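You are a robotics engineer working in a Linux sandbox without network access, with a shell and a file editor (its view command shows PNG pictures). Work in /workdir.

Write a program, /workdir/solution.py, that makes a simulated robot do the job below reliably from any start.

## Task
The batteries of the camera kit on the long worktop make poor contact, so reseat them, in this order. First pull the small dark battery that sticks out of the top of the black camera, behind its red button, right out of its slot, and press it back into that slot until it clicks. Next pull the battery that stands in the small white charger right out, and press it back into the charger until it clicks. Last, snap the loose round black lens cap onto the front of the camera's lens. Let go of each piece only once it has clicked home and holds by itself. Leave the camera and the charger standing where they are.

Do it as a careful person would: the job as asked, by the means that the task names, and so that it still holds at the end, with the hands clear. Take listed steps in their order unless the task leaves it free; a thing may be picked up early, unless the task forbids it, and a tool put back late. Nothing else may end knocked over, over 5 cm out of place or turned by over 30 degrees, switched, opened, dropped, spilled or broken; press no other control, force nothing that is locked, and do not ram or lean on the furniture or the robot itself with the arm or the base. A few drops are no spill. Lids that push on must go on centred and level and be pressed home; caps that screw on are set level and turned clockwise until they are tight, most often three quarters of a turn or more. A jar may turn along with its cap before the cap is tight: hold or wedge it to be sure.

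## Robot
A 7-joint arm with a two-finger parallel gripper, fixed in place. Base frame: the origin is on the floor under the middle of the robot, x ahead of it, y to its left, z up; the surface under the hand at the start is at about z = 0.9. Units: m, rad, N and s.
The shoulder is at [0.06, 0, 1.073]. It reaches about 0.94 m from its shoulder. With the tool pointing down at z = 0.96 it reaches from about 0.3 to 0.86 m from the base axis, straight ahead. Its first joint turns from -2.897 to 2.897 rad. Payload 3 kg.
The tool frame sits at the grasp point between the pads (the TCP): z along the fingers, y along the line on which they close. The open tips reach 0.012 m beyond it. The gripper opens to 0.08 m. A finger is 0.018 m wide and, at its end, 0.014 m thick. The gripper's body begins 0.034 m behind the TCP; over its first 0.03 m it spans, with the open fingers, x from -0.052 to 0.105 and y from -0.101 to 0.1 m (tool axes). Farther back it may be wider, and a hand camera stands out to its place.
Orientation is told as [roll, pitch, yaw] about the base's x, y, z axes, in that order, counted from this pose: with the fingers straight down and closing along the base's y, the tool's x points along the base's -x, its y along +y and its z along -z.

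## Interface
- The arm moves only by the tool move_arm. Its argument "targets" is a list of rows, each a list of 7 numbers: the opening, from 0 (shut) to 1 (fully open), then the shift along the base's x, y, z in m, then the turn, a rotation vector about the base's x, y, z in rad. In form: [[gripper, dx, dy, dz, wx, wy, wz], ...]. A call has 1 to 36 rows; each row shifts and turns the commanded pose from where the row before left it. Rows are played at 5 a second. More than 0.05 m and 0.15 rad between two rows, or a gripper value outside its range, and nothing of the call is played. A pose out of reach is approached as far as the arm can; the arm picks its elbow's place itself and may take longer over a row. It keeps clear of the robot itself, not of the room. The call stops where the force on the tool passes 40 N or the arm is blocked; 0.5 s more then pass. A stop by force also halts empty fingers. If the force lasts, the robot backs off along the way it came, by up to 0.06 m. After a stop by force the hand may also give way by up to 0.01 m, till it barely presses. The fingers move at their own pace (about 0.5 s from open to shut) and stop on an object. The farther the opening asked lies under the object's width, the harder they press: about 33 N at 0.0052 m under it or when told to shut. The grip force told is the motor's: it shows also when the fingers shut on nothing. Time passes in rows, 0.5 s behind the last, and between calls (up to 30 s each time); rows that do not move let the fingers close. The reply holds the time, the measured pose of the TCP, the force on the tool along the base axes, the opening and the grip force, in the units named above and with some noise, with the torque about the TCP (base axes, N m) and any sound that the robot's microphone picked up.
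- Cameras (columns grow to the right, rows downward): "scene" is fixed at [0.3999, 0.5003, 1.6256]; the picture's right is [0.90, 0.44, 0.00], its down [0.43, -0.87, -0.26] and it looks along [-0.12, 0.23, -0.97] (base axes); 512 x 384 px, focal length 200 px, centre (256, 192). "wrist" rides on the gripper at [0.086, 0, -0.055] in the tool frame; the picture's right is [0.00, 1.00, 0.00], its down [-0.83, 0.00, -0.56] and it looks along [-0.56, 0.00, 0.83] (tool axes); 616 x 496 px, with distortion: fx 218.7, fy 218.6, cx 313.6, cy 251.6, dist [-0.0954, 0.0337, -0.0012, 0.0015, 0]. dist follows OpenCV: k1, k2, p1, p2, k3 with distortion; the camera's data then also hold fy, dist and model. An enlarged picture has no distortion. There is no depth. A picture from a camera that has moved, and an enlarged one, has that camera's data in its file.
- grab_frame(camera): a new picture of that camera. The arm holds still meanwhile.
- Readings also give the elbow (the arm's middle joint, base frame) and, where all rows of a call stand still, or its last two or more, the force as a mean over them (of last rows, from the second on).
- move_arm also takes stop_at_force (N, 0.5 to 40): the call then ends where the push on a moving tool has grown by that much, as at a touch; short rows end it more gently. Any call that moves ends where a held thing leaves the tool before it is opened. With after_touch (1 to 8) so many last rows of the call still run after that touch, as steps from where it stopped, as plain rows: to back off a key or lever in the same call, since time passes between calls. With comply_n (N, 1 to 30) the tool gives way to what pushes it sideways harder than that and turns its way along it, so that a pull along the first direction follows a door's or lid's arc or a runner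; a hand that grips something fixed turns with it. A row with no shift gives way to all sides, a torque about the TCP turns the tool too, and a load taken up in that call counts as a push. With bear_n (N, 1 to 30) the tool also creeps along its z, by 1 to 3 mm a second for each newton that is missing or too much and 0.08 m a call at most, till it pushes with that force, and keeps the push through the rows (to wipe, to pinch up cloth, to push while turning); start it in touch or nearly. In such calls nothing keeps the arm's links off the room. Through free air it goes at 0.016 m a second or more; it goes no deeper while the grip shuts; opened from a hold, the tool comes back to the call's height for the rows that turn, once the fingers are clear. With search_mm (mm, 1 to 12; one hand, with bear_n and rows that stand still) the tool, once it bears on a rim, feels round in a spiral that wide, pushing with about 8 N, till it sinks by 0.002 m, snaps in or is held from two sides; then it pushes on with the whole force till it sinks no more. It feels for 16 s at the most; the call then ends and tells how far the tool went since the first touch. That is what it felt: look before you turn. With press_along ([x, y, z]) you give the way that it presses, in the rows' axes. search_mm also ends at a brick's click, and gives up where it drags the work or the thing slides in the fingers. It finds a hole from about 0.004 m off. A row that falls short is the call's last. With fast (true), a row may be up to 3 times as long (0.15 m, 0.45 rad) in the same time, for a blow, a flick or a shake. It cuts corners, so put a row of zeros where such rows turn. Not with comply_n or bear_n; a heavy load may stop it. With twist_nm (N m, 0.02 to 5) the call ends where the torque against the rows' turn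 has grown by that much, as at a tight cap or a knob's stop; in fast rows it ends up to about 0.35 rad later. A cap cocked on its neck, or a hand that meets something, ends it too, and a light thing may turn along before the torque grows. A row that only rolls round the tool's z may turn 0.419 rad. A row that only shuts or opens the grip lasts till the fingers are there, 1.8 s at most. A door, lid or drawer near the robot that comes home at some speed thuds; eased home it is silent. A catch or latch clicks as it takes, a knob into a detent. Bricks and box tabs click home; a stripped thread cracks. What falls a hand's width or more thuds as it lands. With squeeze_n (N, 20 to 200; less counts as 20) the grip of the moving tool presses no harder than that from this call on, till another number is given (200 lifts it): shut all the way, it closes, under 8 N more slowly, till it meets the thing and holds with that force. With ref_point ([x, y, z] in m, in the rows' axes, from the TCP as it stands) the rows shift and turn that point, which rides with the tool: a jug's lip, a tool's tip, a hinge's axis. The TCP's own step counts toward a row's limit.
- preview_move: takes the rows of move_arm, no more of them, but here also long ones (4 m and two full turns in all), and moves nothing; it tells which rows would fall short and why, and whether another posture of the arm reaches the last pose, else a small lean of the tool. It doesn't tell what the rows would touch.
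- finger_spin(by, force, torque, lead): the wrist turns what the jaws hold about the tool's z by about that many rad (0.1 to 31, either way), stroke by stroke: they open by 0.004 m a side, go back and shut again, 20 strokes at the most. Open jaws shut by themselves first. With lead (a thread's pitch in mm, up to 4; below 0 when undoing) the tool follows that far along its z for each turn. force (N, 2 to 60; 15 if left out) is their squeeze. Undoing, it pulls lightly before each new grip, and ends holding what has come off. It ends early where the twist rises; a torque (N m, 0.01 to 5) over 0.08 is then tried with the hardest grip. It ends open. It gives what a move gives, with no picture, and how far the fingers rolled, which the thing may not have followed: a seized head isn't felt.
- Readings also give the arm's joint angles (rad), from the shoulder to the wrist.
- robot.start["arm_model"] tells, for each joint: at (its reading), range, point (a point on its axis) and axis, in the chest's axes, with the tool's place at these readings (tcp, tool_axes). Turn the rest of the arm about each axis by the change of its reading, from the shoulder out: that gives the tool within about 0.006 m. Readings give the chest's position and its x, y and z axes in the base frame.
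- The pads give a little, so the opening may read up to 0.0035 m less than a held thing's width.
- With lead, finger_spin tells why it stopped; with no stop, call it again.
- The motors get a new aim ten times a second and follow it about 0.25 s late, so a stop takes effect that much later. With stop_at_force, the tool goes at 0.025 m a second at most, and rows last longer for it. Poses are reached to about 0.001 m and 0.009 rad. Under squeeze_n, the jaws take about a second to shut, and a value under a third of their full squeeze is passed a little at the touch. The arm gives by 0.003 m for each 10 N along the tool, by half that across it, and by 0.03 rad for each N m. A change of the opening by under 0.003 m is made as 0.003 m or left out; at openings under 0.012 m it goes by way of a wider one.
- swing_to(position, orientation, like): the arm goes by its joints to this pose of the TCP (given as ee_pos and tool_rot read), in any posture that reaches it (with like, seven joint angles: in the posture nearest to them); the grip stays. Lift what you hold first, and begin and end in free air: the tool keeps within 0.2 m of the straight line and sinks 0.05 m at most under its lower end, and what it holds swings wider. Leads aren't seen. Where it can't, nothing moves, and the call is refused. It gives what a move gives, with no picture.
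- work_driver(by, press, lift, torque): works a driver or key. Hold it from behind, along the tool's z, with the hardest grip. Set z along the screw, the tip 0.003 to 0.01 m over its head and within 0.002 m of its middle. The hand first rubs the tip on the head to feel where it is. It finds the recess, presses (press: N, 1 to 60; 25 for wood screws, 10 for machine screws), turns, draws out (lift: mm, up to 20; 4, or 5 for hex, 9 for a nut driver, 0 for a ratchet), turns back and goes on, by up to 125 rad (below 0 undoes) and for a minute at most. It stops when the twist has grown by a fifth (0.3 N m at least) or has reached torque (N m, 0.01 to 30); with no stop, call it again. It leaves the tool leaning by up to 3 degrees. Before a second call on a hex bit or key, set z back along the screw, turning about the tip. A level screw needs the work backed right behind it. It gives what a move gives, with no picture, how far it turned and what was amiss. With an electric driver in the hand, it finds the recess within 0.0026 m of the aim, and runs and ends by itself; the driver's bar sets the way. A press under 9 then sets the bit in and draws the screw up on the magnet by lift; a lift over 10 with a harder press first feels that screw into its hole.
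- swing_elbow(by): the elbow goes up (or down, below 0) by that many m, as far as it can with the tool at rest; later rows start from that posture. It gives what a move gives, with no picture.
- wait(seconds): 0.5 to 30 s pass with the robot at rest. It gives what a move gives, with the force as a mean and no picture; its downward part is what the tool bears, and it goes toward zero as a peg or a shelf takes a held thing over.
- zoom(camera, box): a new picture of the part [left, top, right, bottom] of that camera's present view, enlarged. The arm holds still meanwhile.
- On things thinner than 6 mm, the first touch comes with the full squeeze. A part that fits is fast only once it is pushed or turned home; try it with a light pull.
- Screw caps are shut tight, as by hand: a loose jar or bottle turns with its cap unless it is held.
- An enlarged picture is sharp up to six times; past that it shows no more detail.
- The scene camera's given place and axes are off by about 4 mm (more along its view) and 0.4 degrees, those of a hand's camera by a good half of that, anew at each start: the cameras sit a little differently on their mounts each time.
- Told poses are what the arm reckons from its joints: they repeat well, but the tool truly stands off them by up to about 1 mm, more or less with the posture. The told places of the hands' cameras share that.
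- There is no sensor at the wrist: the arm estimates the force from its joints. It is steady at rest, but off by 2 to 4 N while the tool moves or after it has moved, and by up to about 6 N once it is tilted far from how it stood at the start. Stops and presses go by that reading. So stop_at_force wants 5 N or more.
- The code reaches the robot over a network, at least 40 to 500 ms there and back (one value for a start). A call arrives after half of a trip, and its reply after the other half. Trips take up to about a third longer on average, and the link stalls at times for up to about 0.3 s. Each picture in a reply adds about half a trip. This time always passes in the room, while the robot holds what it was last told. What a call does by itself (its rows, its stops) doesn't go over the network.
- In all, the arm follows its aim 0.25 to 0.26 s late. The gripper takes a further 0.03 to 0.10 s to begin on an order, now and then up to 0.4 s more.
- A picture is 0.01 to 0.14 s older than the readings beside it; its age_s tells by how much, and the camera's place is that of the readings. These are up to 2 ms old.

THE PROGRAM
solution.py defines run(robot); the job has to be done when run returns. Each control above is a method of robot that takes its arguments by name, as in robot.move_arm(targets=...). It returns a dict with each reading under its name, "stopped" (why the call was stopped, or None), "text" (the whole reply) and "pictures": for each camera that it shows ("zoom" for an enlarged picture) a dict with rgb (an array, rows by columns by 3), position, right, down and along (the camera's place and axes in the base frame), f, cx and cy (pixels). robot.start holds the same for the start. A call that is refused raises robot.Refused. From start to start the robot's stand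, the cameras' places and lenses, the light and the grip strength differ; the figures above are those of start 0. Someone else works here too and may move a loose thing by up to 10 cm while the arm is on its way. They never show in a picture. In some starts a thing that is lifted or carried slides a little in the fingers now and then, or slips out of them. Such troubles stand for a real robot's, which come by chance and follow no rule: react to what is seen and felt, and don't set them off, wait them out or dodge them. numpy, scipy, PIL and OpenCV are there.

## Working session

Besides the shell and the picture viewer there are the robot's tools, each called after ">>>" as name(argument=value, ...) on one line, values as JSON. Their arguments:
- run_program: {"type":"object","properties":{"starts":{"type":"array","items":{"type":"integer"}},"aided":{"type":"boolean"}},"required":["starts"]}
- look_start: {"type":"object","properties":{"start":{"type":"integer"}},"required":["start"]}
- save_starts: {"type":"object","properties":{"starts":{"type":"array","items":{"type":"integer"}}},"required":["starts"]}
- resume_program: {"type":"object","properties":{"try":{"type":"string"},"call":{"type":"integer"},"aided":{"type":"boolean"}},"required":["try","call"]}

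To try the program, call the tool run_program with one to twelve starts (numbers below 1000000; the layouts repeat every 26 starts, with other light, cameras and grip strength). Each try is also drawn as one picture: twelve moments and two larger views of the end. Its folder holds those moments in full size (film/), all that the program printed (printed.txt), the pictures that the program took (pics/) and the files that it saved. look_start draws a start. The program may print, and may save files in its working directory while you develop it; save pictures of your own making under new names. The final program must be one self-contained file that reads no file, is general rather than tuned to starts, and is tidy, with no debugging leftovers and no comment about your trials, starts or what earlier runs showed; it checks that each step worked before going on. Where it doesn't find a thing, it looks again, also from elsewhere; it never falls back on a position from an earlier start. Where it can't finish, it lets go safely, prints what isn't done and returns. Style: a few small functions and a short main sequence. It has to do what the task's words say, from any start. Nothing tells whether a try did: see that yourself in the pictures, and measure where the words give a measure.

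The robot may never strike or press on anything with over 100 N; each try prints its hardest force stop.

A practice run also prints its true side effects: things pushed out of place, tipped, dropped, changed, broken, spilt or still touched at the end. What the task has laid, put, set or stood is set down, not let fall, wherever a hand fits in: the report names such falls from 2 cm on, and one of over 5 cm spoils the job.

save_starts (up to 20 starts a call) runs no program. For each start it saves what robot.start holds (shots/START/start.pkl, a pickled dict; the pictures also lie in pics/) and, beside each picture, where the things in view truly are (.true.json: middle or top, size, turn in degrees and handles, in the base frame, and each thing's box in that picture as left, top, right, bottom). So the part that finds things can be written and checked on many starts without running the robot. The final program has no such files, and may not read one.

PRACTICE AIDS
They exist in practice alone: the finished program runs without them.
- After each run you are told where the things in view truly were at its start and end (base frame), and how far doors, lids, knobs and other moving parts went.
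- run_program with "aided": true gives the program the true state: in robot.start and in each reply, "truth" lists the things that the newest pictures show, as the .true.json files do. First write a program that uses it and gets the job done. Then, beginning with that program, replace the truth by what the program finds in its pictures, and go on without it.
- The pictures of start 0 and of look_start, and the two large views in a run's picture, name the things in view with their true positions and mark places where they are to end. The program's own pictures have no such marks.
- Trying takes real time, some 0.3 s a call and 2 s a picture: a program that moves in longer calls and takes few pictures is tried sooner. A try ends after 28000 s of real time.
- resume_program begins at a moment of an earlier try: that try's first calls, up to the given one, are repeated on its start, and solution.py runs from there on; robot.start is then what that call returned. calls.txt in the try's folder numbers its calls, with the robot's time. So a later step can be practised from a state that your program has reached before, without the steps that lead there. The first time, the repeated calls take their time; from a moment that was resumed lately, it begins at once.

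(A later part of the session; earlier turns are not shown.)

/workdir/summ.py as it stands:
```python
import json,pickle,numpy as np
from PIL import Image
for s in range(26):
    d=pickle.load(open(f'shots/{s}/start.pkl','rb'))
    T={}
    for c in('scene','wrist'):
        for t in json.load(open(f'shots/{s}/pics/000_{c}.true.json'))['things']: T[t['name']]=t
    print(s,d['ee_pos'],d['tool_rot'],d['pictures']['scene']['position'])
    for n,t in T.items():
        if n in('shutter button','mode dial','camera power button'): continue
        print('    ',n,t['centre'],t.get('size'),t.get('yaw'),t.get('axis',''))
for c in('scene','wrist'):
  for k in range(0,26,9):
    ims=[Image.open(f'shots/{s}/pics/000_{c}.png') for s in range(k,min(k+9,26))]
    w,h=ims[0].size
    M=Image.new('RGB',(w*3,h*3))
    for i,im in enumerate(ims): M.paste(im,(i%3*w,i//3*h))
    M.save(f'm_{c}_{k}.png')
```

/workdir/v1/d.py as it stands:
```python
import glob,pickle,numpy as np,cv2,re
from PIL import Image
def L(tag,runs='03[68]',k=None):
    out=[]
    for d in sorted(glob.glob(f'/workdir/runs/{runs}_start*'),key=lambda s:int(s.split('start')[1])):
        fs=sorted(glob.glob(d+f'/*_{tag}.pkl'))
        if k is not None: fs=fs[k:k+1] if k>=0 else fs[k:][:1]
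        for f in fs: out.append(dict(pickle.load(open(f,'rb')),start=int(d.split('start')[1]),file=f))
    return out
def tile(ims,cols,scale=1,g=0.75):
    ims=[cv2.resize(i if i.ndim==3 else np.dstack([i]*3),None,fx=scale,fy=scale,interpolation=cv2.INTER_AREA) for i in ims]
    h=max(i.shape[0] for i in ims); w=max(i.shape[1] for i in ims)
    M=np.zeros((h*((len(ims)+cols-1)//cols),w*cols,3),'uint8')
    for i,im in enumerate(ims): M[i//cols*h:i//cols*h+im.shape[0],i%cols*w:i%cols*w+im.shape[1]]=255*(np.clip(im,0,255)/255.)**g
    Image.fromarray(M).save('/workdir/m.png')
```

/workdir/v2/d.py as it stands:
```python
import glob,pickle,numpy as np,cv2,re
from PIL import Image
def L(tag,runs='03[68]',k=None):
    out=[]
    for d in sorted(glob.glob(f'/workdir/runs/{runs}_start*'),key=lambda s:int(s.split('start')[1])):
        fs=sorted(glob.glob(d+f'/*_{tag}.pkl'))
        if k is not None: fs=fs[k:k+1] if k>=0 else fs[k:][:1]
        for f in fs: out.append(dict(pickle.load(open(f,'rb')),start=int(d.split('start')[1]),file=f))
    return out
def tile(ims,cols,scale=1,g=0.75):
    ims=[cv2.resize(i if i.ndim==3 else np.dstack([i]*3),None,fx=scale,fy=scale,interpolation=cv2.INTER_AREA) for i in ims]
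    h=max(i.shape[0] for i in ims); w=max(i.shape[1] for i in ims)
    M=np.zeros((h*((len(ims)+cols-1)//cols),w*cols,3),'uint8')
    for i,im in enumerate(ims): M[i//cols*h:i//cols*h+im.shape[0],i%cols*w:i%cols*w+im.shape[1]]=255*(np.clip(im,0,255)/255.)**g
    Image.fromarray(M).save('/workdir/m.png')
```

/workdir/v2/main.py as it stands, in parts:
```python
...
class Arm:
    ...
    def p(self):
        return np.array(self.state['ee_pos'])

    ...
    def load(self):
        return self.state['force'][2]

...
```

>>> run_program(starts=[46,47,48,49,50,51,52,53,54,55,56,57])

```text
start 46: the program ran to its end; ended at 277 s after 219 calls; force stops 0; side effects: camera was pushed out of place; picture: runs/063_start46/film.png
truly, at the start (base frame, m): camera middle [0.31, 0.676, 0.948], turned 0.0 degrees; battery charger middle [0.1, 0.726, 0.921], turned 0.0 degrees; lens focus ring middle [0.312, 0.632, 0.937], turned to 0.0 degrees (shut 0.0, open 90.0); shutter button middle [0.258, 0.649, 0.973], slid to -0.0 (shut 0.0, open 0.002); camera power button middle [0.258, 0.672, 0.973], slid to -0.0 (shut 0.0, open 0.002); mode dial middle [0.354, 0.687, 0.978], turned to 0.0 degrees (shut 0.0, open 200.0); camera battery middle [0.261, 0.699, 0.962], turned 0.0 degrees; lens cap middle [0.5, 0.5, 0.905], turned 0.0 degrees
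truly, at the end (base frame, m): camera middle [0.257, 0.799, 0.948], turned 26.0 degrees; battery charger middle [0.1, 0.726, 0.921], turned 0.0 degrees; lens focus ring middle [0.278, 0.761, 0.937], turned to 4.7 degrees (shut 0.0, open 90.0); lens cap middle [0.354, 0.597, 0.929], turned 32.0 degrees; shutter button middle [0.222, 0.752, 0.973], slid to -0.0 (shut 0.0, open 0.002); mode dial middle [0.292, 0.828, 0.978], turned to 0.0 degrees (shut 0.0, open 200.0); top drawer middle [0.368, 0.528, 0.769], slid to 0.0 (shut 0.0, open 0.475); camera battery middle [0.202, 0.8, 0.963], turned 26.0 degrees; teaspoon middle [0.58, 0.61, 0.907], turned 10.0 degrees; spare battery middle [0.1, 0.733, 0.948], turned 0.0 degrees; second drawer middle [0.368, 0.528, 0.628], slid to 0.0 (shut 0.0, open 0.475); battery charger cord middle [0.119, 0.9, 0.935]; kettle middle [0.727, 0.8, 1.014], turned 180.0 degrees; kettle base cord middle [0.582, 0.948, 0.93]; kettle base plug middle [0.52, 1.001, 1.07], turned 0.0 degrees
truly, parts that move: lens focus ring turns from 0 (shut) to 90 (open) degrees: 0 at the start, 0 to 4.7 on the way, 4.7 at the end; shutter button slides from 0 (shut) to 2 (open) mm: -0 at the start, -0 to -0 on the way, -0 at the end; camera power button slides from 0 (shut) to 2 (open) mm: -0 at the start, -0 to -0 on the way, -0 at the end; mode dial turns from 0 (shut) to 200 (open) degrees: 0 at the start, 0 to 0 on the way, 0 at the end; top drawer slides from 0 (shut) to 475 (open) mm: 0 at the start, 0 to 0 on the way, 0 at the end; second drawer slides from 0 (shut) to 475 (open) mm: 0 at the start, 0 to 0 on the way, 0 at the end; kettle lid turns from 0 (shut) to 82 (open) degrees: -0 at the start, -0 to -0 on the way, -0 at the end; kettle switch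 turns from 0 (shut) to 14 (open) degrees: 0 at the start, 0 to 0 on the way, 0 at the end
Stopped: the cap did not snap on. Not done: fit the lens cap.

start 47: the program ran to its end; ended at 123 s after 106 calls; force stops 0; side effects: none; picture: runs/063_start47/film.png
truly, at the start (base frame, m): camera middle [0.31, 0.676, 0.948], turned 0.0 degrees; battery charger middle [0.1, 0.726, 0.921], turned 0.0 degrees; lens focus ring middle [0.312, 0.632, 0.937], turned to 0.0 degrees (shut 0.0, open 90.0); shutter button middle [0.258, 0.649, 0.973], slid to -0.0 (shut 0.0, open 0.002); camera power button middle [0.258, 0.672, 0.973], slid to -0.0 (shut 0.0, open 0.002); camera battery middle [0.261, 0.699, 0.962], turned 0.0 degrees; mode dial middle [0.354, 0.687, 0.978], turned to 0.0 degrees (shut 0.0, open 200.0); spare battery middle [0.1, 0.732, 0.947], turned 0.0 degrees; lens cap middle [0.5, 0.5, 0.905], turned 0.0 degrees
truly, at the end (base frame, m): camera middle [0.311, 0.678, 0.948], turned 0.0 degrees; battery charger middle [0.098, 0.727, 0.921], turned 1.0 degrees; lens focus ring middle [0.313, 0.634, 0.937], turned to 0.0 degrees (shut 0.0, open 90.0); shutter button middle [0.259, 0.651, 0.973], slid to -0.0 (shut 0.0, open 0.002); lens cap middle [0.313, 0.612, 0.937], turned 0.0 degrees; camera power button middle [0.259, 0.674, 0.973], slid to -0.0 (shut 0.0, open 0.002); mode dial middle [0.355, 0.689, 0.978], turned to 0.0 degrees (shut 0.0, open 200.0); camera battery middle [0.262, 0.702, 0.963], turned 0.0 degrees; spare battery middle [0.098, 0.733, 0.948], turned 0.0 degrees; top drawer middle [0.368, 0.528, 0.769], slid to 0.0 (shut 0.0, open 0.475); teaspoon middle [0.58, 0.61, 0.907], turned 10.0 degrees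; battery charger cord middle [0.117, 0.9, 0.935]
truly, parts that move: lens focus ring turns from 0 (shut) to 90 (open) degrees: 0 at the start, 0 to 0.6 on the way, 0 at the end; shutter button slides from 0 (shut) to 2 (open) mm: -0 at the start, -0 to -0 on the way, -0 at the end; camera power button slides from 0 (shut) to 2 (open) mm: -0 at the start, -0 to -0 on the way, -0 at the end; mode dial turns from 0 (shut) to 200 (open) degrees: 0 at the start, 0 to 0 on the way, 0 at the end; top drawer slides from 0 (shut) to 475 (open) mm: 0 at the start, 0 to 0 on the way, 0 at the end; second drawer slides from 0 (shut) to 475 (open) mm: 0 at the start, 0 to 0 on the way, 0 at the end; kettle lid turns from 0 (shut) to 82 (open) degrees: -0 at the start, -0 to -0 on the way, -0 at the end; third drawer slides from 0 (shut) to 475 (open) mm: 0 at the start, 0 to 0 on the way, 0 at the end

start 48: the program ran to its end; ended at 114 s after 88 calls; force stops 0; side effects: none; picture: runs/063_start48/film.png
truly, at the start (base frame, m): camera middle [0.31, 0.676, 0.948], turned 0.0 degrees; battery charger middle [0.1, 0.726, 0.921], turned 0.0 degrees; lens focus ring middle [0.312, 0.632, 0.937], turned to 0.0 degrees (shut 0.0, open 90.0); shutter button middle [0.258, 0.649, 0.973], slid to -0.0 (shut 0.0, open 0.002); camera power button middle [0.258, 0.672, 0.973], slid to -0.0 (shut 0.0, open 0.002)
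truly, at the end (base frame, m): camera middle [0.311, 0.678, 0.948], turned 0.0 degrees; battery charger middle [0.1, 0.727, 0.921], turned 0.0 degrees; lens focus ring middle [0.313, 0.634, 0.937], turned to 0.6 degrees (shut 0.0, open 90.0); shutter button middle [0.259, 0.651, 0.973], slid to -0.0 (shut 0.0, open 0.002); lens cap middle [0.313, 0.612, 0.937], turned 0.0 degrees; camera power button middle [0.259, 0.674, 0.973], slid to -0.0 (shut 0.0, open 0.002); mode dial middle [0.355, 0.689, 0.978], turned to 0.0 degrees (shut 0.0, open 200.0); camera battery middle [0.261, 0.701, 0.963], turned 1.0 degrees; spare battery middle [0.1, 0.733, 0.948], turned 0.0 degrees; top drawer middle [0.368, 0.528, 0.769], slid to 0.0 (shut 0.0, open 0.475); teaspoon middle [0.58, 0.61, 0.907], turned 10.0 degrees; battery charger cord middle [0.119, 0.9, 0.935]
truly, parts that move: lens focus ring turns from 0 (shut) to 90 (open) degrees: 0 at the start, 0 to 0.6 on the way, 0.6 at the end; shutter button slides from 0 (shut) to 2 (open) mm: -0 at the start, -0 to -0 on the way, -0 at the end; camera power button slides from 0 (shut) to 2 (open) mm: -0 at the start, -0 to -0 on the way, -0 at the end; mode dial turns from 0 (shut) to 200 (open) degrees: 0 at the start, 0 to 0 on the way, 0 at the end; top drawer slides from 0 (shut) to 475 (open) mm: 0 at the start, 0 to 0 on the way, 0 at the end; second drawer slides from 0 (shut) to 475 (open) mm: 0 at the start, 0 to 0 on the way, 0 at the end; kettle lid turns from 0 (shut) to 82 (open) degrees: -0 at the start, -0 to -0 on the way, -0 at the end; kettle switch turns from 0 (shut) to 14 (open) degrees: 0 at the start, 0 to 0 on the way, 0 at the end

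start 49: the program ran to its end; ended at 130 s after 115 calls; force stops 0; side effects: none; picture: runs/063_start49/film.png
truly, at the start (base frame, m): camera middle [0.31, 0.676, 0.948], turned 0.0 degrees; battery charger middle [0.1, 0.726, 0.921], turned 0.0 degrees; lens focus ring middle [0.312, 0.632, 0.937], turned to 0.0 degrees (shut 0.0, open 90.0); shutter button middle [0.258, 0.649, 0.973], slid to -0.0 (shut 0.0, open 0.002); camera power button middle [0.258, 0.672, 0.973], slid to -0.0 (shut 0.0, open 0.002); mode dial middle [0.354, 0.687, 0.978], turned to 0.0 degrees (shut 0.0, open 200.0); lens cap middle [0.5, 0.5, 0.905], turned 0.0 degrees
truly, at the end (base frame, m): camera middle [0.309, 0.682, 0.948], turned 7.0 degrees; battery charger middle [0.1, 0.727, 0.921], turned 0.0 degrees; lens focus ring middle [0.317, 0.639, 0.937], turned to 2.5 degrees (shut 0.0, open 90.0); shutter button middle [0.261, 0.649, 0.973], slid to -0.0 (shut 0.0, open 0.002); lens cap middle [0.319, 0.617, 0.937], turned 7.0 degrees; camera power button middle [0.258, 0.672, 0.973], slid to -0.0 (shut 0.0, open 0.002); mode dial middle [0.351, 0.699, 0.978], turned to 0.0 degrees (shut 0.0, open 200.0); camera battery middle [0.258, 0.7, 0.963], turned 7.0 degrees; spare battery middle [0.1, 0.733, 0.948], turned 0.0 degrees; top drawer middle [0.368, 0.528, 0.769], slid to 0.0 (shut 0.0, open 0.475); teaspoon middle [0.58, 0.61, 0.907], turned 10.0 degrees; battery charger cord middle [0.119, 0.9, 0.935]
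truly, parts that move: lens focus ring turns from 0 (shut) to 90 (open) degrees: 0 at the start, 0 to 2.5 on the way, 2.5 at the end; shutter button slides from 0 (shut) to 2 (open) mm: -0 at the start, -0 to -0 on the way, -0 at the end; camera power button slides from 0 (shut) to 2 (open) mm: -0 at the start, -0 to -0 on the way, -0 at the end; mode dial turns from 0 (shut) to 200 (open) degrees: 0 at the start, 0 to 0 on the way, 0 at the end; top drawer slides from 0 (shut) to 475 (open) mm: 0 at the start, 0 to 0 on the way, 0 at the end; second drawer slides from 0 (shut) to 475 (open) mm: 0 at the start, 0 to 0 on the way, 0 at the end; kettle lid turns from 0 (shut) to 82 (open) degrees: -0 at the start, -0 to -0 on the way, -0 at the end; kettle switch turns from 0 (shut) to 14 (open) degrees: 0 at the start, 0 to 0 on the way, 0 at the end

start 50: the program ran to its end; ended at 115 s after 92 calls; force stops 0; side effects: none; picture: runs/063_start50/film.png
truly, at the start (base frame, m): camera middle [0.31, 0.676, 0.948], turned 0.0 degrees; battery charger middle [0.1, 0.726, 0.921], turned 0.0 degrees; lens focus ring middle [0.312, 0.632, 0.937], turned to 0.0 degrees (shut 0.0, open 90.0); shutter button middle [0.258, 0.649, 0.973], slid to -0.0 (shut 0.0, open 0.002)
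truly, at the end (base frame, m): camera middle [0.313, 0.678, 0.948], turned 1.0 degrees; battery charger middle [0.1, 0.726, 0.921], turned 0.0 degrees; lens focus ring middle [0.315, 0.634, 0.937], turned to 0.2 degrees (shut 0.0, open 90.0); shutter button middle [0.261, 0.65, 0.973], slid to -0.0 (shut 0.0, open 0.002); lens cap middle [0.315, 0.612, 0.937], turned 1.0 degrees; camera power button middle [0.261, 0.673, 0.973], slid to -0.0 (shut 0.0, open 0.002); mode dial middle [0.356, 0.689, 0.978], turned to 0.0 degrees (shut 0.0, open 200.0); camera battery middle [0.263, 0.701, 0.963], turned 1.0 degrees; spare battery middle [0.1, 0.733, 0.948], turned 0.0 degrees; top drawer middle [0.368, 0.528, 0.769], slid to 0.0 (shut 0.0, open 0.475); teaspoon middle [0.58, 0.61, 0.907], turned 10.0 degrees; battery charger cord middle [0.119, 0.9, 0.935]
truly, parts that move: lens focus ring turns from 0 (shut) to 90 (open) degrees: 0 at the start, 0 to 0.4 on the way, 0.2 at the end; shutter button slides from 0 (shut) to 2 (open) mm: -0 at the start, -0 to -0 on the way, -0 at the end; mode dial turns from 0 (shut) to 200 (open) degrees: 0 at the start, 0 to 0 on the way, 0 at the end; top drawer slides from 0 (shut) to 475 (open) mm: 0 at the start, 0 to 0 on the way, 0 at the end; camera power button slides from 0 (shut) to 2 (open) mm: -0 at the start, -0 to -0 on the way, -0 at the end; second drawer slides from 0 (shut) to 475 (open) mm: 0 at the start, 0 to 0 on the way, 0 at the end; kettle lid turns from 0 (shut) to 82 (open) degrees: -0 at the start, -0 to -0 on the way, -0 at the end; kettle switch turns from 0 (shut) to 14 (open) degrees: 0 at the start, 0 to 0 on the way, 0 at the end

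start 51: the program ran to its end; ended at 120 s after 98 calls; force stops 0; side effects: none; picture: runs/063_start51/film.png
truly, at the start (base frame, m): camera middle [0.31, 0.676, 0.948], turned 0.0 degrees; battery charger middle [0.1, 0.726, 0.921], turned 0.0 degrees; lens focus ring middle [0.312, 0.632, 0.937], turned to 0.0 degrees (shut 0.0, open 90.0); spare battery middle [0.1, 0.732, 0.947], turned 0.0 degrees
truly, at the end (base frame, m): camera middle [0.312, 0.676, 0.948], turned 3.0 degrees; battery charger middle [0.1, 0.726, 0.921], turned 0.0 degrees; lens focus ring middle [0.316, 0.632, 0.937], turned to 0.8 degrees (shut 0.0, open 90.0); shutter button middle [0.261, 0.647, 0.973], slid to -0.0 (shut 0.0, open 0.002); lens cap middle [0.317, 0.611, 0.937], turned 3.0 degrees; camera power button middle [0.26, 0.67, 0.973], slid to -0.0 (shut 0.0, open 0.002); mode dial middle [0.355, 0.689, 0.978], turned to 0.0 degrees (shut 0.0, open 200.0); camera battery middle [0.262, 0.698, 0.963], turned 3.0 degrees; spare battery middle [0.1, 0.732, 0.948], turned 0.0 degrees; top drawer middle [0.368, 0.528, 0.769], slid to 0.0 (shut 0.0, open 0.475); teaspoon middle [0.58, 0.61, 0.907], turned 10.0 degrees; battery charger cord middle [0.119, 0.9, 0.935]
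truly, parts that move: lens focus ring turns from 0 (shut) to 90 (open) degrees: 0 at the start, 0 to 0.9 on the way, 0.8 at the end; mode dial turns from 0 (shut) to 200 (open) degrees: 0 at the start, 0 to 0 on the way, 0 at the end; top drawer slides from 0 (shut) to 475 (open) mm: 0 at the start, 0 to 0 on the way, 0 at the end; shutter button slides from 0 (shut) to 2 (open) mm: -0 at the start, -0 to -0 on the way, -0 at the end; camera power button slides from 0 (shut) to 2 (open) mm: -0 at the start, -0 to -0 on the way, -0 at the end; kettle lid turns from 0 (shut) to 82 (open) degrees: -0 at the start, -0 to -0 on the way, -0 at the end

start 52: the program ran to its end; ended at 147 s after 111 calls; force stops 0; side effects: none; picture: runs/063_start52/film.png
truly, at the start (base frame, m): camera middle [0.36, 0.626, 0.948], turned 0.0 degrees; battery charger middle [0.15, 0.676, 0.921], turned 0.0 degrees; lens focus ring middle [0.362, 0.582, 0.937], turned to 0.0 degrees (shut 0.0, open 90.0); shutter button middle [0.308, 0.599, 0.973], slid to -0.0 (shut 0.0, open 0.002); camera battery middle [0.311, 0.649, 0.962], turned 0.0 degrees; spare battery middle [0.15, 0.682, 0.947], turned 0.0 degrees; mode dial middle [0.404, 0.637, 0.978], turned to 0.0 degrees (shut 0.0, open 200.0); jar of corn flakes middle [0.152, 0.899, 1.342], turned 9.0 degrees
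truly, at the end (base frame, m): camera middle [0.354, 0.631, 0.948], turned 11.0 degrees; battery charger middle [0.15, 0.676, 0.921], turned 0.0 degrees; lens focus ring middle [0.365, 0.589, 0.937], turned to 0.6 degrees (shut 0.0, open 90.0); shutter button middle [0.309, 0.595, 0.973], slid to -0.0 (shut 0.0, open 0.002); lens cap middle [0.369, 0.567, 0.937], turned 11.0 degrees; camera power button middle [0.304, 0.617, 0.973], slid to -0.0 (shut 0.0, open 0.002); mode dial middle [0.395, 0.651, 0.978], turned to 0.0 degrees (shut 0.0, open 200.0); camera battery middle [0.302, 0.645, 0.963], turned 11.0 degrees; spare battery middle [0.15, 0.683, 0.948], turned 0.0 degrees; top drawer middle [0.418, 0.478, 0.769], slid to 0.0 (shut 0.0, open 0.475); teaspoon middle [0.63, 0.56, 0.907], turned 10.0 degrees; battery charger cord middle [0.169, 0.85, 0.935]
truly, parts that move: lens focus ring turns from 0 (shut) to 90 (open) degrees: 0 at the start, 0 to 0.7 on the way, 0.6 at the end; shutter button slides from 0 (shut) to 2 (open) mm: -0 at the start, -0 to -0 on the way, -0 at the end; mode dial turns from 0 (shut) to 200 (open) degrees: 0 at the start, 0 to 0 on the way, 0 at the end; top drawer slides from 0 (shut) to 475 (open) mm: 0 at the start, 0 to 0 on the way, 0 at the end; camera power button slides from 0 (shut) to 2 (open) mm: -0 at the start, -0 to -0 on the way, -0 at the end; second drawer slides from 0 (shut) to 475 (open) mm: 0 at the start, 0 to 0 on the way, 0 at the end; kettle lid turns from 0 (shut) to 82 (open) degrees: -0 at the start, -0 to -0 on the way, -0 at the end; kettle switch turns from 0 (shut) to 14 (open) degrees: 0 at the start, 0 to 0 on the way, 0 at the end

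start 53: the program ran to its end; ended at 114 s after 99 calls; force stops 0; side effects: none; picture: runs/063_start53/film.png
truly, at the start (base frame, m): camera middle [0.676, -0.36, 0.948], turned -90.0 degrees; battery charger middle [0.726, -0.15, 0.921], turned -90.0 degrees; lens focus ring middle [0.632, -0.362, 0.937], turned to 0.0 degrees (shut 0.0, open 90.0); tea towel middle [0.74, 0.152, 0.903], its own corners [[0.573, 0.266, 0.901], [0.575, 0.261, 0.903], [0.582, 0.262, 0.904], [0.586, 0.262, 0.906]], 27% lying open; spare battery middle [0.732, -0.15, 0.947], turned -90.0 degrees
truly, at the end (base frame, m): camera middle [0.682, -0.356, 0.948], turned -85.0 degrees; battery charger middle [0.726, -0.151, 0.921], turned -90.0 degrees; lens focus ring middle [0.638, -0.362, 0.937], turned to 0.7 degrees (shut 0.0, open 90.0); shutter button middle [0.65, -0.307, 0.973], slid to -0.0 (shut 0.0, open 0.002); lens cap middle [0.616, -0.364, 0.937], turned -85.0 degrees; camera power button middle [0.673, -0.305, 0.973], slid to -0.0 (shut 0.0, open 0.002); mode dial middle [0.697, -0.399, 0.978], turned to 0.0 degrees (shut 0.0, open 200.0); camera battery middle [0.701, -0.305, 0.963], turned -85.0 degrees; spare battery middle [0.732, -0.151, 0.948], turned -90.0 degrees; top drawer middle [0.528, -0.418, 0.769], slid to 0.0 (shut 0.0, open 0.475); teaspoon middle [0.61, -0.63, 0.907], turned -80.0 degrees; battery charger cord middle [0.9, -0.169, 0.935]
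truly, parts that move: lens focus ring turns from 0 (shut) to 90 (open) degrees: 0 at the start, 0 to 0.7 on the way, 0.7 at the end; shutter button slides from 0 (shut) to 2 (open) mm: -0 at the start, -0 to -0 on the way, -0 at the end; mode dial turns from 0 (shut) to 200 (open) degrees: 0 at the start, 0 to 0 on the way, 0 at the end; top drawer slides from 0 (shut) to 475 (open) mm: 0 at the start, 0 to 0 on the way, 0 at the end; camera power button slides from 0 (shut) to 2 (open) mm: -0 at the start, -0 to -0 on the way, -0 at the end; second drawer slides from 0 (shut) to 475 (open) mm: 0 at the start, 0 to 0 on the way, 0 at the end; kettle lid turns from 0 (shut) to 82 (open) degrees: -0 at the start, -0 to -0 on the way, -0 at the end; kettle switch turns from 0 (shut) to 14 (open) degrees: 0 at the start, 0 to 0 on the way, 0 at the end

start 54: the program ran to its end; ended at 126 s after 101 calls; force stops 0; side effects: none; picture: runs/063_start54/film.png
truly, at the start (base frame, m): camera middle [0.31, 0.726, 0.948], turned 0.0 degrees; battery charger middle [0.1, 0.776, 0.921], turned 0.0 degrees; lens focus ring middle [0.312, 0.682, 0.937], turned to 0.0 degrees (shut 0.0, open 90.0)
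truly, at the end (base frame, m): camera middle [0.307, 0.73, 0.948], turned 2.0 degrees; battery charger middle [0.099, 0.776, 0.921], turned 0.0 degrees; lens focus ring middle [0.311, 0.686, 0.937], turned to 0.9 degrees (shut 0.0, open 90.0); shutter button middle [0.256, 0.701, 0.973], slid to -0.0 (shut 0.0, open 0.002); lens cap middle [0.312, 0.664, 0.937], turned 2.0 degrees; camera power button middle [0.255, 0.724, 0.973], slid to -0.0 (shut 0.0, open 0.002); mode dial middle [0.351, 0.743, 0.978], turned to 0.0 degrees (shut 0.0, open 200.0); camera battery middle [0.257, 0.752, 0.963], turned 2.0 degrees; spare battery middle [0.099, 0.783, 0.948], turned 0.0 degrees; teaspoon middle [0.58, 0.66, 0.907], turned 10.0 degrees; battery charger cord middle [0.118, 0.95, 0.935]
truly, parts that move: lens focus ring turns from 0 (shut) to 90 (open) degrees: 0 at the start, 0 to 0.9 on the way, 0.9 at the end; mode dial turns from 0 (shut) to 200 (open) degrees: 0 at the start, 0 to 0 on the way, 0 at the end; top drawer slides from 0 (shut) to 475 (open) mm: 0 at the start, 0 to 0 on the way, 0 at the end; shutter button slides from 0 (shut) to 2 (open) mm: -0 at the start, -0 to -0 on the way, -0 at the end; camera power button slides from 0 (shut) to 2 (open) mm: -0 at the start, -0 to -0 on the way, -0 at the end; second drawer slides from 0 (shut) to 475 (open) mm: 0 at the start, 0 to 0 on the way, 0 at the end; kettle lid turns from 0 (shut) to 82 (open) degrees: -0 at the start, -0 to -0 on the way, -0 at the end; kettle switch turns from 0 (shut) to 14 (open) degrees: 0 at the start, 0 to 0 on the way, 0 at the end

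start 55: the program ran to its end; ended at 136 s after 100 calls; force stops 0; side effects: none; picture: runs/063_start55/film.png
truly, at the start (base frame, m): camera middle [0.31, 0.676, 0.948], turned 0.0 degrees; battery charger middle [0.1, 0.726, 0.921], turned 0.0 degrees; lens focus ring middle [0.312, 0.632, 0.937], turned to 0.0 degrees (shut 0.0, open 90.0)
truly, at the end (base frame, m): camera middle [0.309, 0.682, 0.948], turned 2.0 degrees; battery charger middle [0.1, 0.726, 0.921], turned 0.0 degrees; lens focus ring middle [0.312, 0.638, 0.937], turned to 0.7 degrees (shut 0.0, open 90.0); shutter button middle [0.258, 0.653, 0.973], slid to -0.0 (shut 0.0, open 0.002); lens cap middle [0.313, 0.616, 0.937], turned 2.0 degrees; camera power button middle [0.257, 0.676, 0.973], slid to -0.0 (shut 0.0, open 0.002); mode dial middle [0.352, 0.695, 0.978], turned to 0.0 degrees (shut 0.0, open 200.0); camera battery middle [0.259, 0.704, 0.963], turned 2.0 degrees; spare battery middle [0.1, 0.732, 0.948], turned 0.0 degrees; top drawer middle [0.368, 0.528, 0.769], slid to 0.0 (shut 0.0, open 0.475); teaspoon middle [0.58, 0.61, 0.907], turned 10.0 degrees; battery charger cord middle [0.119, 0.9, 0.935]
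truly, parts that move: lens focus ring turns from 0 (shut) to 90 (open) degrees: 0 at the start, 0 to 0.7 on the way, 0.7 at the end; shutter button slides from 0 (shut) to 2 (open) mm: -0 at the start, -0 to -0 on the way, -0 at the end; camera power button slides from 0 (shut) to 2 (open) mm: -0 at the start, -0 to -0 on the way, -0 at the end; mode dial turns from 0 (shut) to 200 (open) degrees: 0 at the start, 0 to 0 on the way, 0 at the end; top drawer slides from 0 (shut) to 475 (open) mm: 0 at the start, 0 to 0 on the way, 0 at the end; second drawer slides from 0 (shut) to 475 (open) mm: 0 at the start, 0 to 0 on the way, 0 at the end; kettle lid turns from 0 (shut) to 82 (open) degrees: -0 at the start, -0 to -0 on the way, -0 at the end; kettle switch turns from 0 (shut) to 14 (open) degrees: 0 at the start, 0 to 0 on the way, 0 at the end

start 56: the program ran to its end; ended at 156 s after 134 calls; force stops 0; side effects: none; picture: runs/063_start56/film.png
truly, at the start (base frame, m): camera middle [0.36, 0.626, 0.948], turned 0.0 degrees; battery charger middle [0.15, 0.676, 0.921], turned 0.0 degrees; lens focus ring middle [0.362, 0.582, 0.937], turned to 0.0 degrees (shut 0.0, open 90.0); tea towel middle [-0.152, 0.69, 0.903], its own corners [[-0.266, 0.523, 0.901], [-0.261, 0.525, 0.903], [-0.262, 0.532, 0.904], [-0.262, 0.536, 0.906]], 27% lying open
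truly, at the end (base frame, m): camera middle [0.355, 0.629, 0.948], turned 10.0 degrees; battery charger middle [0.15, 0.675, 0.921], turned 0.0 degrees; lens focus ring middle [0.364, 0.586, 0.937], turned to 3.2 degrees (shut 0.0, open 90.0); shutter button middle [0.308, 0.594, 0.973], slid to -0.0 (shut 0.0, open 0.002); lens cap middle [0.368, 0.565, 0.937], turned 10.0 degrees; camera power button middle [0.304, 0.616, 0.973], slid to -0.0 (shut 0.0, open 0.002); mode dial middle [0.396, 0.648, 0.978], turned to 0.0 degrees (shut 0.0, open 200.0); camera battery middle [0.302, 0.644, 0.963], turned 10.0 degrees; spare battery middle [0.15, 0.682, 0.948], turned 0.0 degrees; teaspoon middle [0.63, 0.56, 0.907], turned 10.0 degrees; battery charger cord middle [0.169, 0.849, 0.935]
truly, parts that move: lens focus ring turns from 0 (shut) to 90 (open) degrees: 0 at the start, 0 to 3.7 on the way, 3.2 at the end; shutter button slides from 0 (shut) to 2 (open) mm: -0 at the start, -0 to -0 on the way, -0 at the end; mode dial turns from 0 (shut) to 200 (open) degrees: 0 at the start, 0 to 0 on the way, 0 at the end; camera power button slides from 0 (shut) to 2 (open) mm: -0 at the start, -0 to -0 on the way, -0 at the end; kettle lid turns from 0 (shut) to 82 (open) degrees: -0 at the start, -0 to -0 on the way, -0 at the end; kettle switch turns from 0 (shut) to 14 (open) degrees: 0 at the start, 0 to 0 on the way, 0 at the end

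start 57: the program ran to its end; ended at 148 s after 104 calls; force stops 0; side effects: none; picture: runs/063_start57/film.png
truly, at the start (base frame, m): camera middle [0.676, -0.36, 0.948], turned -90.0 degrees; battery charger middle [0.726, -0.15, 0.921], turned -90.0 degrees; lens focus ring middle [0.632, -0.362, 0.937], turned to 0.0 degrees (shut 0.0, open 90.0); lens cap middle [0.5, -0.55, 0.905], turned -90.0 degrees
truly, at the end (base frame, m): camera middle [0.677, -0.36, 0.948], turned -84.0 degrees; battery charger middle [0.726, -0.15, 0.921], turned -90.0 degrees; lens focus ring middle [0.633, -0.366, 0.937], turned to 1.2 degrees (shut 0.0, open 90.0); shutter button middle [0.644, -0.311, 0.973], slid to -0.0 (shut 0.0, open 0.002); lens cap middle [0.611, -0.369, 0.937], turned -84.0 degrees; camera power button middle [0.667, -0.308, 0.973], slid to -0.0 (shut 0.0, open 0.002); mode dial middle [0.692, -0.402, 0.978], turned to 0.0 degrees (shut 0.0, open 200.0); camera battery middle [0.695, -0.309, 0.963], turned -84.0 degrees; spare battery middle [0.732, -0.15, 0.948], turned -90.0 degrees; top drawer middle [0.528, -0.418, 0.769], slid to 0.0 (shut 0.0, open 0.475); teaspoon middle [0.61, -0.63, 0.907], turned -80.0 degrees; battery charger cord middle [0.9, -0.169, 0.935]
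truly, parts that move: lens focus ring turns from 0 (shut) to 90 (open) degrees: 0 at the start, 0 to 1.5 on the way, 1.2 at the end; shutter button slides from 0 (shut) to 2 (open) mm: -0 at the start, -0 to -0 on the way, -0 at the end; camera power button slides from 0 (shut) to 2 (open) mm: -0 at the start, -0 to -0 on the way, -0 at the end; mode dial turns from 0 (shut) to 200 (open) degrees: 0 at the start, 0 to 0 on the way, 0 at the end; top drawer slides from 0 (shut) to 475 (open) mm: 0 at the start, 0 to 0 on the way, 0 at the end; second drawer slides from 0 (shut) to 475 (open) mm: 0 at the start, 0 to 0 on the way, 0 at the end; kettle lid turns from 0 (shut) to 82 (open) degrees: -0 at the start, -0 to -0 on the way, -0 at the end; kettle switch turns from 0 (shut) to 14 (open) degrees: 0 at the start, 0 to 0 on the way, 0 at the end
```

```bash
cd /workdir/v2 && python summ.py 063; grep -E "survey|lens |inhand|stroke|tap|capgrip" ../runs/063_start46/log.txt | cut -c1-120 | head -24
```

```text
46 270s examine camera [261.6 660.0 975.3] False; examine camera [265.1 651.6 975.3] False; examine camera [259.1 668.1 975.3] False; examine camera [262.5 662.0 975.3] False; examine camera [258.1 669.1 975.3] False; examine camera [262.4 660.8 975.3] False; examine camera [264.7 653.9 975.3] False; examine camera [259.4 668.5 975.3] False; survey 3.5 [2.2 1.5 -7.0 -2.6 1.7 0.7]; in; in; f(0.8,-0.7); f(0.7,-0.1); f(0.3,-0.0); f(-0.1,-0.8); f(-0.1,-0.2); f(0.0,0.2); f(-0.0,-0.2); f(-0.2,-0.2); f(0.4,-0.0); T(0.6,-0.1); <draw_back:pop>; FAILED the cap did not snap on
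47 123s in; <pull_out:stopped in row 5: the held thing left the tool; the>; out [-0.9 0.0 48.8] 0.0; hover [-1.0 0.9 0.0]; in; T(0.6,-0.7); DONE
48 114s in; in; T(-0.2,-0.6); DONE
49 130s survey 4.4 [-2.3 -0.2 -0.5 2.3 -3.0 -1.4]; seat [-0.7 0.8 0.8] F -0.5; enter [-0.9 0.0 28.9] 0.0293; arrow [1.0 0.9 4.0]; enter [0.2 0.6 29.5] 0.0293; <enter_slot:stopped in row 2: it sank and bears again, or is >; search [-1.4 1.4 1.2] 0.0293; hover [-0.2 -1.2 0.0]; in; lens 3 -1.4; f(0.0,-0.1); inhand [-0.3 0.4 -5.2]; f(-0.7,0.3); inhand [-0.2 -0.3 -4.9]; T(0.3,0.2); DONE
50 115s in; in; T(0.1,-0.8); DONE
51 120s in; in; f(0.1,-0.2); T(0.3,-0.7); DONE
52 147s seat [-0.9 0.5 0.8] F 1.9; in; seat [0.6 0.3 0.7] F 0.9; in; f(-0.5,0.3); f(0.8,0.4); f(-0.2,-0.5); inhand [-0.9 0.1 -4.7]; T(0.3,-0.7); DONE
53 114s seat [-0.4 0.6 0.7] F 1.3; enter [0.3 0.1 3.1] 0.0291; hover [-0.0 -1.2 0.0]; in; inhand [1.2 -0.5 -4.2]; f(-0.9,-0.3); inhand [1.1 -0.7 -4.0]; T(-0.1,-1.2); DONE
54 126s enter [-0.5 -0.0 6.4] 0.0289; lever -0.08 False; in; f(0.3,-0.2); T(0.2,-1.1); DONE
55 136s swing [2.016 -0.328 0.374 0.641 0.01 1.295 0.997]; swing [0.6 -0.335 -0.002 0.668 0.002 1.271 -0.002]; swing [0.581 -0.368 0.021 1.974 0.007 1.534 0.005]; in; in; inhand [-0.5 0.2 -5.0]; f(-0.8,0.7); inhand [-0.3 -0.2 -4.4]; T(0.7,-0.7); DONE
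56 156s seat [-0.7 -0.4 0.8] F 1.2; in; seat [1.0 0.4 0.9] F -1.2; lever -0.08 False; in; f(0.2,-0.4); f(0.4,-0.0); T(0.0,-0.9); <draw_back:pop>; f(1.1,-0.9); f(-0.4,-0.5); T(-0.8,-0.1); DONE
57 148s enter [0.6 -0.2 29.2] 0.029; arrow [0.1 0.3 4.0]; in; in; f(0.7,-0.4); T(0.2,-0.5); DONE
97s #34 survey 3.5 [2.2, 1.5, -7.0, -2.6, 1.7, 0.7] 
168s #43 lens 3 -0.5 
174s #45 examine lens cap [502.2, 500.1, 906.3] True
180s #45 capgrip [-1.1, -0.1, -0.2] 0.0573
189s #46 inhand [0.3, 0.3, 0.8]
189s #46 stroke [0.2, 57.0, -0.6]
190s #46 tap False [0.8, 12.2, -0.7] [1.3, -0.4, 0.8]
194s #47 lens 3 0.1 
198s #48 inhand [0.3, 0.1, 1.2]
198s #48 stroke [-0.2, 57.7, -0.4]
200s #48 tap False [0.7, 11.2, -0.1] [1.5, -1.4, 0.9]
203s #49 lens 3 0.0 
207s #50 inhand [0.7, 0.2, 0.7]
207s #50 stroke [-0.4, 57.4, -0.5]
208s #50 tap False [0.3, 11.2, -0.0] [1.8, -1.2, 0.6]
211s #51 lens 3 -0.0 
215s #52 inhand [0.2, -0.1, 1.2]
215s #52 stroke [-0.7, 57.9, -0.4]
216s #52 tap False [-0.1, 11.7, -0.8] [0.3, -1.0, 0.8]
220s #53 lens 3 -0.2 
224s #54 inhand [0.6, 0.1, 0.7]
224s #54 stroke [-0.3, 57.0, -0.9]
225s #54 tap False [-0.1, 11.7, -0.2] [1.7, -1.2, 0.5]
228s #55 lens 3 -0.3 
```

```bash
cd /workdir/v2 && cat t2.py taps.py mk.py; python - <<'E'
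import json
t=json.load(open('/workdir/shots/0/pics/000_scene.true.json'))
t=t if isinstance(t,list) else t['things']
for x in t:
    if x['name'] in('camera','lens focus ring','lens cap'): print(x)
E
ls ../runs | sed 's/_start.*//' | uniq -c | tr '\n' ' '
```

```text
def run(robot):
    import glob, json
    arm=Arm(robot); arm.grip=0; arm.keep=lambda p:None; arm.latched=False
    arm.mount_error=np.array(ERR); rng=np.random.default_rng(SEED)
    camera=home=np.array(HOME); F0=PAD_CORNER + hand(0, PICK_LEAN).T @ UP * CAP_FACE
    say=arm.say; arm.say=lambda *a:None
    for trial in range(N):
        seen=aim_at_lens(arm,camera)
        if seen is None or not holds_cap(arm) or abs(nearest(seen[3]-home[3],0))>0.4 or np.linalg.norm((seen-home)[:2])>0.08: say('end',str(seen)); return
        moved=(seen-camera); camera=seen; K=own_axes(camera); ahead=K[:,1]
        du,dz,pitch,back,over=PAR(rng)
        seat=tcp_at_seat(camera,F0)
        arm.go(seat-(back+0.03)*ahead,facing(camera),FIT_LEAN+pitch,step=0.03); arm.go(seat-back*ahead,step=0.025)
        face=cap_in_hand(arm)
        if face is None: say('noface'); return
        tilt=arm.truth.get('lens cap',{}).get('tilt')
        target=place(camera,CAP_SEAT+[du,0,dz])-hand(facing(camera),FIT_LEAN+pitch)@face
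        stroke=target-arm.p; arm.log=[]; pre=(K.T@(arm.p-arm.aim_p)*1e3).tolist()
        lean0=np.arctan2(arm.R[2,0],-arm.R[2,2])-FIT_LEAN; yaw0=nearest(heading(arm.R[:,1])-np.pi/2-facing(camera),0)
        arm.shift(stroke*(1+over/np.linalg.norm(stroke)),yaw=facing(camera),lean=FIT_LEAN+pitch,rows=1,fast=True)
        rec=dict(pre=pre,ok=arm.latched,du=du*1e3,dz=dz*1e3,pitch=pitch*57.3,back=float(stroke@ahead)*1e3,over=over*1e3,face=(hand(0,PICK_LEAN)@(face-F0)*1e3).tolist(),end=(K.T@(arm.p-target)*1e3).tolist(),stroke=(K.T@stroke*1e3).tolist(),tilt=tilt,lean0=lean0*57.3,yaw0=yaw0*57.3,log=' '.join(arm.log),q=arm.state['joint angles'])
        c0=camera; arm.zoom(place(camera,0.04*UP),0.1); t=arm.truth['camera']
        rec['cam']=(K.T@(np.array(t['centre'])-camera[:3])*1e3).tolist()[:2]+[nearest(t['yaw']-np.degrees(camera[3]),0,360)]
        arm.log=[]
        if arm.latched:
            arm.shift(0.001*UP); arm.move(tcp_at_seat(home,face)+0.001*UP,yaw=facing(home),rows=10); rec['drag']=arm.latched
            ahead=own_axes(home)[:,1]
            for k in range(6):
                if arm.latched: arm.shift([-0.01*UP-0.06*ahead,-0.014*UP-0.06*ahead,-0.012*UP-0.08*ahead][k%3],yaw=facing(home),rows=1,fast=True); rec['log']+=f' k{k}'
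                if arm.latched: arm.move(tcp_at_seat(home,face),yaw=facing(home),rows=12)
            rec['popped']=not arm.latched
        else: arm.go(arm.aim_p-0.03*ahead,step=0.015)
        print(json.dumps(rec),file=open('taps.txt','a'))
        if arm.latched: say('stuck'); return
        arm.zoom(place(camera,0.04*UP),0.1); t=arm.truth['camera']; camera=np.r_[t['centre'][:2],TABLE,np.radians(t['yaw'])]
import sys,glob,json,numpy as np
for f in sorted(glob.glob(f'/workdir/runs/{sys.argv[1]}*/taps.txt')):
    rs=[json.loads(l) for l in open(f)]; A=lambda k:np.array([r[k] for r in rs]); ok=A('ok')
    print(f.split('/')[3],ok.sum(),'of',len(rs),'face',A('face').mean(0).round(1),A('face').std(0).round(1),'end',A('end').mean(0).round(1),A('end').std(0).round(1),'drag',[int(r['drag']) for r in rs if 'drag' in r].count(0),'tilt',A('tilt').tolist())
    print('  short',ok[A('back')<56].mean().round(2),'long',ok[A('back')>56].mean().round(2) if (A('back')>56).any() else '')
    if 'pre' in rs[0]:
        for i in (0,2):
            X=np.c_[A('pre')[:,i],A('stroke')[:,i],np.ones(len(rs))]; c=np.linalg.lstsq(X,A('end')[:,i],rcond=None)[0]
            print('  end~pre,stroke,1',c.round(2),'res',(A('end')[:,i]-X@c).std().round(2),'pre',A('pre')[:,i].mean().round(1),A('pre')[:,i].std().round(1))
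    G=[[' ']*57 for _ in range(15)]
    for a,o in ((0,0),(1,29)):
      for r in rs:
        x=int(np.clip(round((r['du']+a*r['end'][0])*4)+14,0,27)); y=int(np.clip(7-round((r['dz']+a*r['end'][2])*2),0,14))
        c=G[y][x+o]; n='O' if r['ok'] else 'x'; G[y][x+o]=n if c in (' ',n) else '%'
    for y,g in enumerate(G):
        if ''.join(g).strip(): g[14]=g[14].replace(' ','.'); g[43]=g[43].replace(' ','.'); g[28]='|'; print(f'{(7-y)/2:5.1f}',''.join(g).rstrip())
import sys,glob,pickle,re,os
run,seed,n,par=sys.argv[1:5]
d=f'/workdir/runs/{run}'; f=sorted(glob.glob(d+'/*cap_in_hand.pkl'))[0]; p=pickle.load(open(f,'rb')); k=int(os.path.basename(f)[:3])
calls=[l.split()[0] for l in open(d+'/calls.txt') if 'zoom' in l or 'grab' in l]
from main import *
cam=see_camera(pickle.load(open(sorted(glob.glob(d+'/*aim_at_lens.pkl'))[0],'rb')))[0]
open('t2x.py','w').write(f"ERR={p['error'].tolist()}\nHOME={cam.tolist()}\nSEED={seed}\nN={n}\nPAR=lambda r:{par}\n"+open('t2.py').read())
os.system('python build.py t2x.py'); print('call',calls[k])
{'name': 'camera', 'centre': [0.36, 0.626, 0.948], 'size': [0.151, 0.082, 0.096], 'yaw': 0.0, 'tilt': 0, 'foot_top_z': [0.9, 0.996], 'box': [239, 187, 284, 219]}
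{'name': 'lens focus ring', 'centre': [0.362, 0.582, 0.937], 'handles': [[0.362, 0.587, 0.937]], 'moves': 'turns', 'axis': [0.0, -1.0, 0.0], 'pivot': [0.362, 0.599, 0.937], 'now': 0.0, 'shut_open': [0.0, 90.0], 'box': [247, 210, 266, 226]}
      1 003       1 004       1 005       1 006       1 007       1 008       1 009       1 010       1 011       1 012       1 013       1 014       1 015       1 016       1 017       1 018       1 019       1 020       1 021       1 022       1 023       1 024       1 025       1 026       1 027       1 028       1 029       1 030       1 031       1 032       1 033       1 034       1 035       4 036       1 037      10 038       1 039       1 040       1 041       2 042      10 043       1 044       1 045       1 046       1 047       1 048       1 049       1 050       1 051      12 052       1 054       1 055       1 060       6 061      12 062      12 063 
```

```bash
cd /workdir/v2 && python taps.py 0 2>&1 | cut -c1-150 | sed -E "s/ tilt .*//" | head -90; cat > /tmp/a.py <<'E'
import sys; sys.path.insert(0,'/workdir/v2')
from d import *
a=[p for p in L('cap_in_hand','063') if p['start']==46][:2]+[p for p in L('cap_stays_on','063') if p['start']==48][:1]+[p for p in L('aim_at_lens','063') if p['start']==46][:2]+[p for p in L('examine','063') if p['start']==46][:1]
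tile([p['rgb'] for p in a],3,0.8,g=0.6)
E
python /tmp/a.py
```

```text
/workdir/v2/taps.py:5: RuntimeWarning: Mean of empty slice.
  print('  short',ok[A('back')<56].mean().round(2),'long',ok[A('back')>56].mean().round(2) if (A('back')>56).any() else '')
numpy/_core/_methods.py:144: RuntimeWarning: invalid va
  ret = ret.dtype.type(ret / rcount)
046_start21 1 of 1 face [ 1.9  0.6 -0.8] [0. 0. 0.] end [ 0.9 19.3 -1.5] [0. 0. 0.] drag 0
  short nan long 1.0
  1.5               O             |              .
  0.0               .             |              .   O
047_start21 2 of 6 face [ 1.7  1.  -0.6] [0.3 0.3 0.3] end [ 0.7 14.3  0.1] [0.9 4.  0.6] drag 0
  short 0.25 long 0.5
  1.0               .O            |             x.   x
  0.5             Ox.   x         |             O.        x
  0.0              x.             |              .
 -0.5             x .             |             O.     x
048_start21 8 of 21 face [ 2.   0.9 -0.5] [0.3 0.2 0.3] end [ 0.4 11.6 -0.3] [0.5 0.5 0.6] drag 2
  short 0.36 long 0.4
  2.5               .             |              .    x
  2.0               .             |              .  x
  1.5           x O .xxx          |              x  x
  1.0           OO  . O           |              . O
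  0.5         O     .             |            O .     x
  0.0          O   xxx            |        O O O . x
 -0.5               .xx   O       |         O    . xx  xxO
 -1.0          x    .             |       x O    .        x
 -1.5               .    x        |              .
 -2.0               .             |              .x
049_start21 23 of 32 face [ 2.3  1.1 -0.8] [0.5 0.2 0.3] end [ 0.2 11.4 -0.5] [0.4 0.5 0.6] drag 5
  short 0.67 long 0.75
  end~pre,stroke,1 [-0.16  0.08  0.26] res 0.34 pre 0.4 1.2
  end~pre,stroke,1 [-0.33 -0.13 -0.74] res 0.56 pre 0.0 0.5
  2.5               .             |              x   x
  2.0         O O xx.O            |           x  .
  1.5          O% O .             |          O   .
  1.0      OO   O   O             |          O  O.
  0.5       OO  O   .%x           |         O  O .  x   x
  0.0       O xOO%  .             |     OOOO O O .%  O
 -0.5        O  x  OO             |     O     OO O O
 -1.0               .             |      O x xx O.O
050_start16 20 of 31 face [ 1.2 -0.3 -0.1] [0.3 0.2 0.3] end [ 0.5 11.4 -0.3] [0.6 0.5 0.7] drag 8
  short 0.65 long 
  end~pre,stroke,1 [-0.25  0.11  0.18] res 0.43 pre -0.9 0.8
  end~pre,stroke,1 [-0.35 -0.07 -0.18] res 0.59 pre 0.8 1.1
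  3.0               .             |       x      .
  2.0               .             |              .      x
  1.5     xx   x OOx.   x         |            O .         x
  1.0       OO     x.    xx O     |    x         x
  0.5             O .   x O       |          x  xO       x
  0.0      x  OO    OO O  O       |       O  O  OO O      x OO
 -0.5             O .   O   O     |          O  OO O OO  O    O
 -1.0               .   O  x      |   x     O    O
 -2.5               .             |              .           x
051_start23 11 of 21 face [ 2.2 -0.6  0.7] [0.5 0.2 0.4] end [-0.2 11.3 -0.7] [0.5 0.5 0.5] drag 2
  short 0.5 long 1.0
  end~pre,stroke,1 [-0.41  0.04  0.2 ] res 0.35 pre 0.7 0.7
  end~pre,stroke,1 [-0.12  0.02 -0.61] res 0.45 pre 0.2 0.6
  1.5     x x   O O .             |  x           .
  1.0      x        .      O      |   x    x     .
  0.5        Ox    O.    x    O   |        O     .      OO
  0.0            O  .OOx   OOx    |         O  O .  O O   x
 -0.5      x        .  xx         |       Ox   O O     O
 -1.0               .             |              .   xx  x
 -1.5               .             |   x          .x
```

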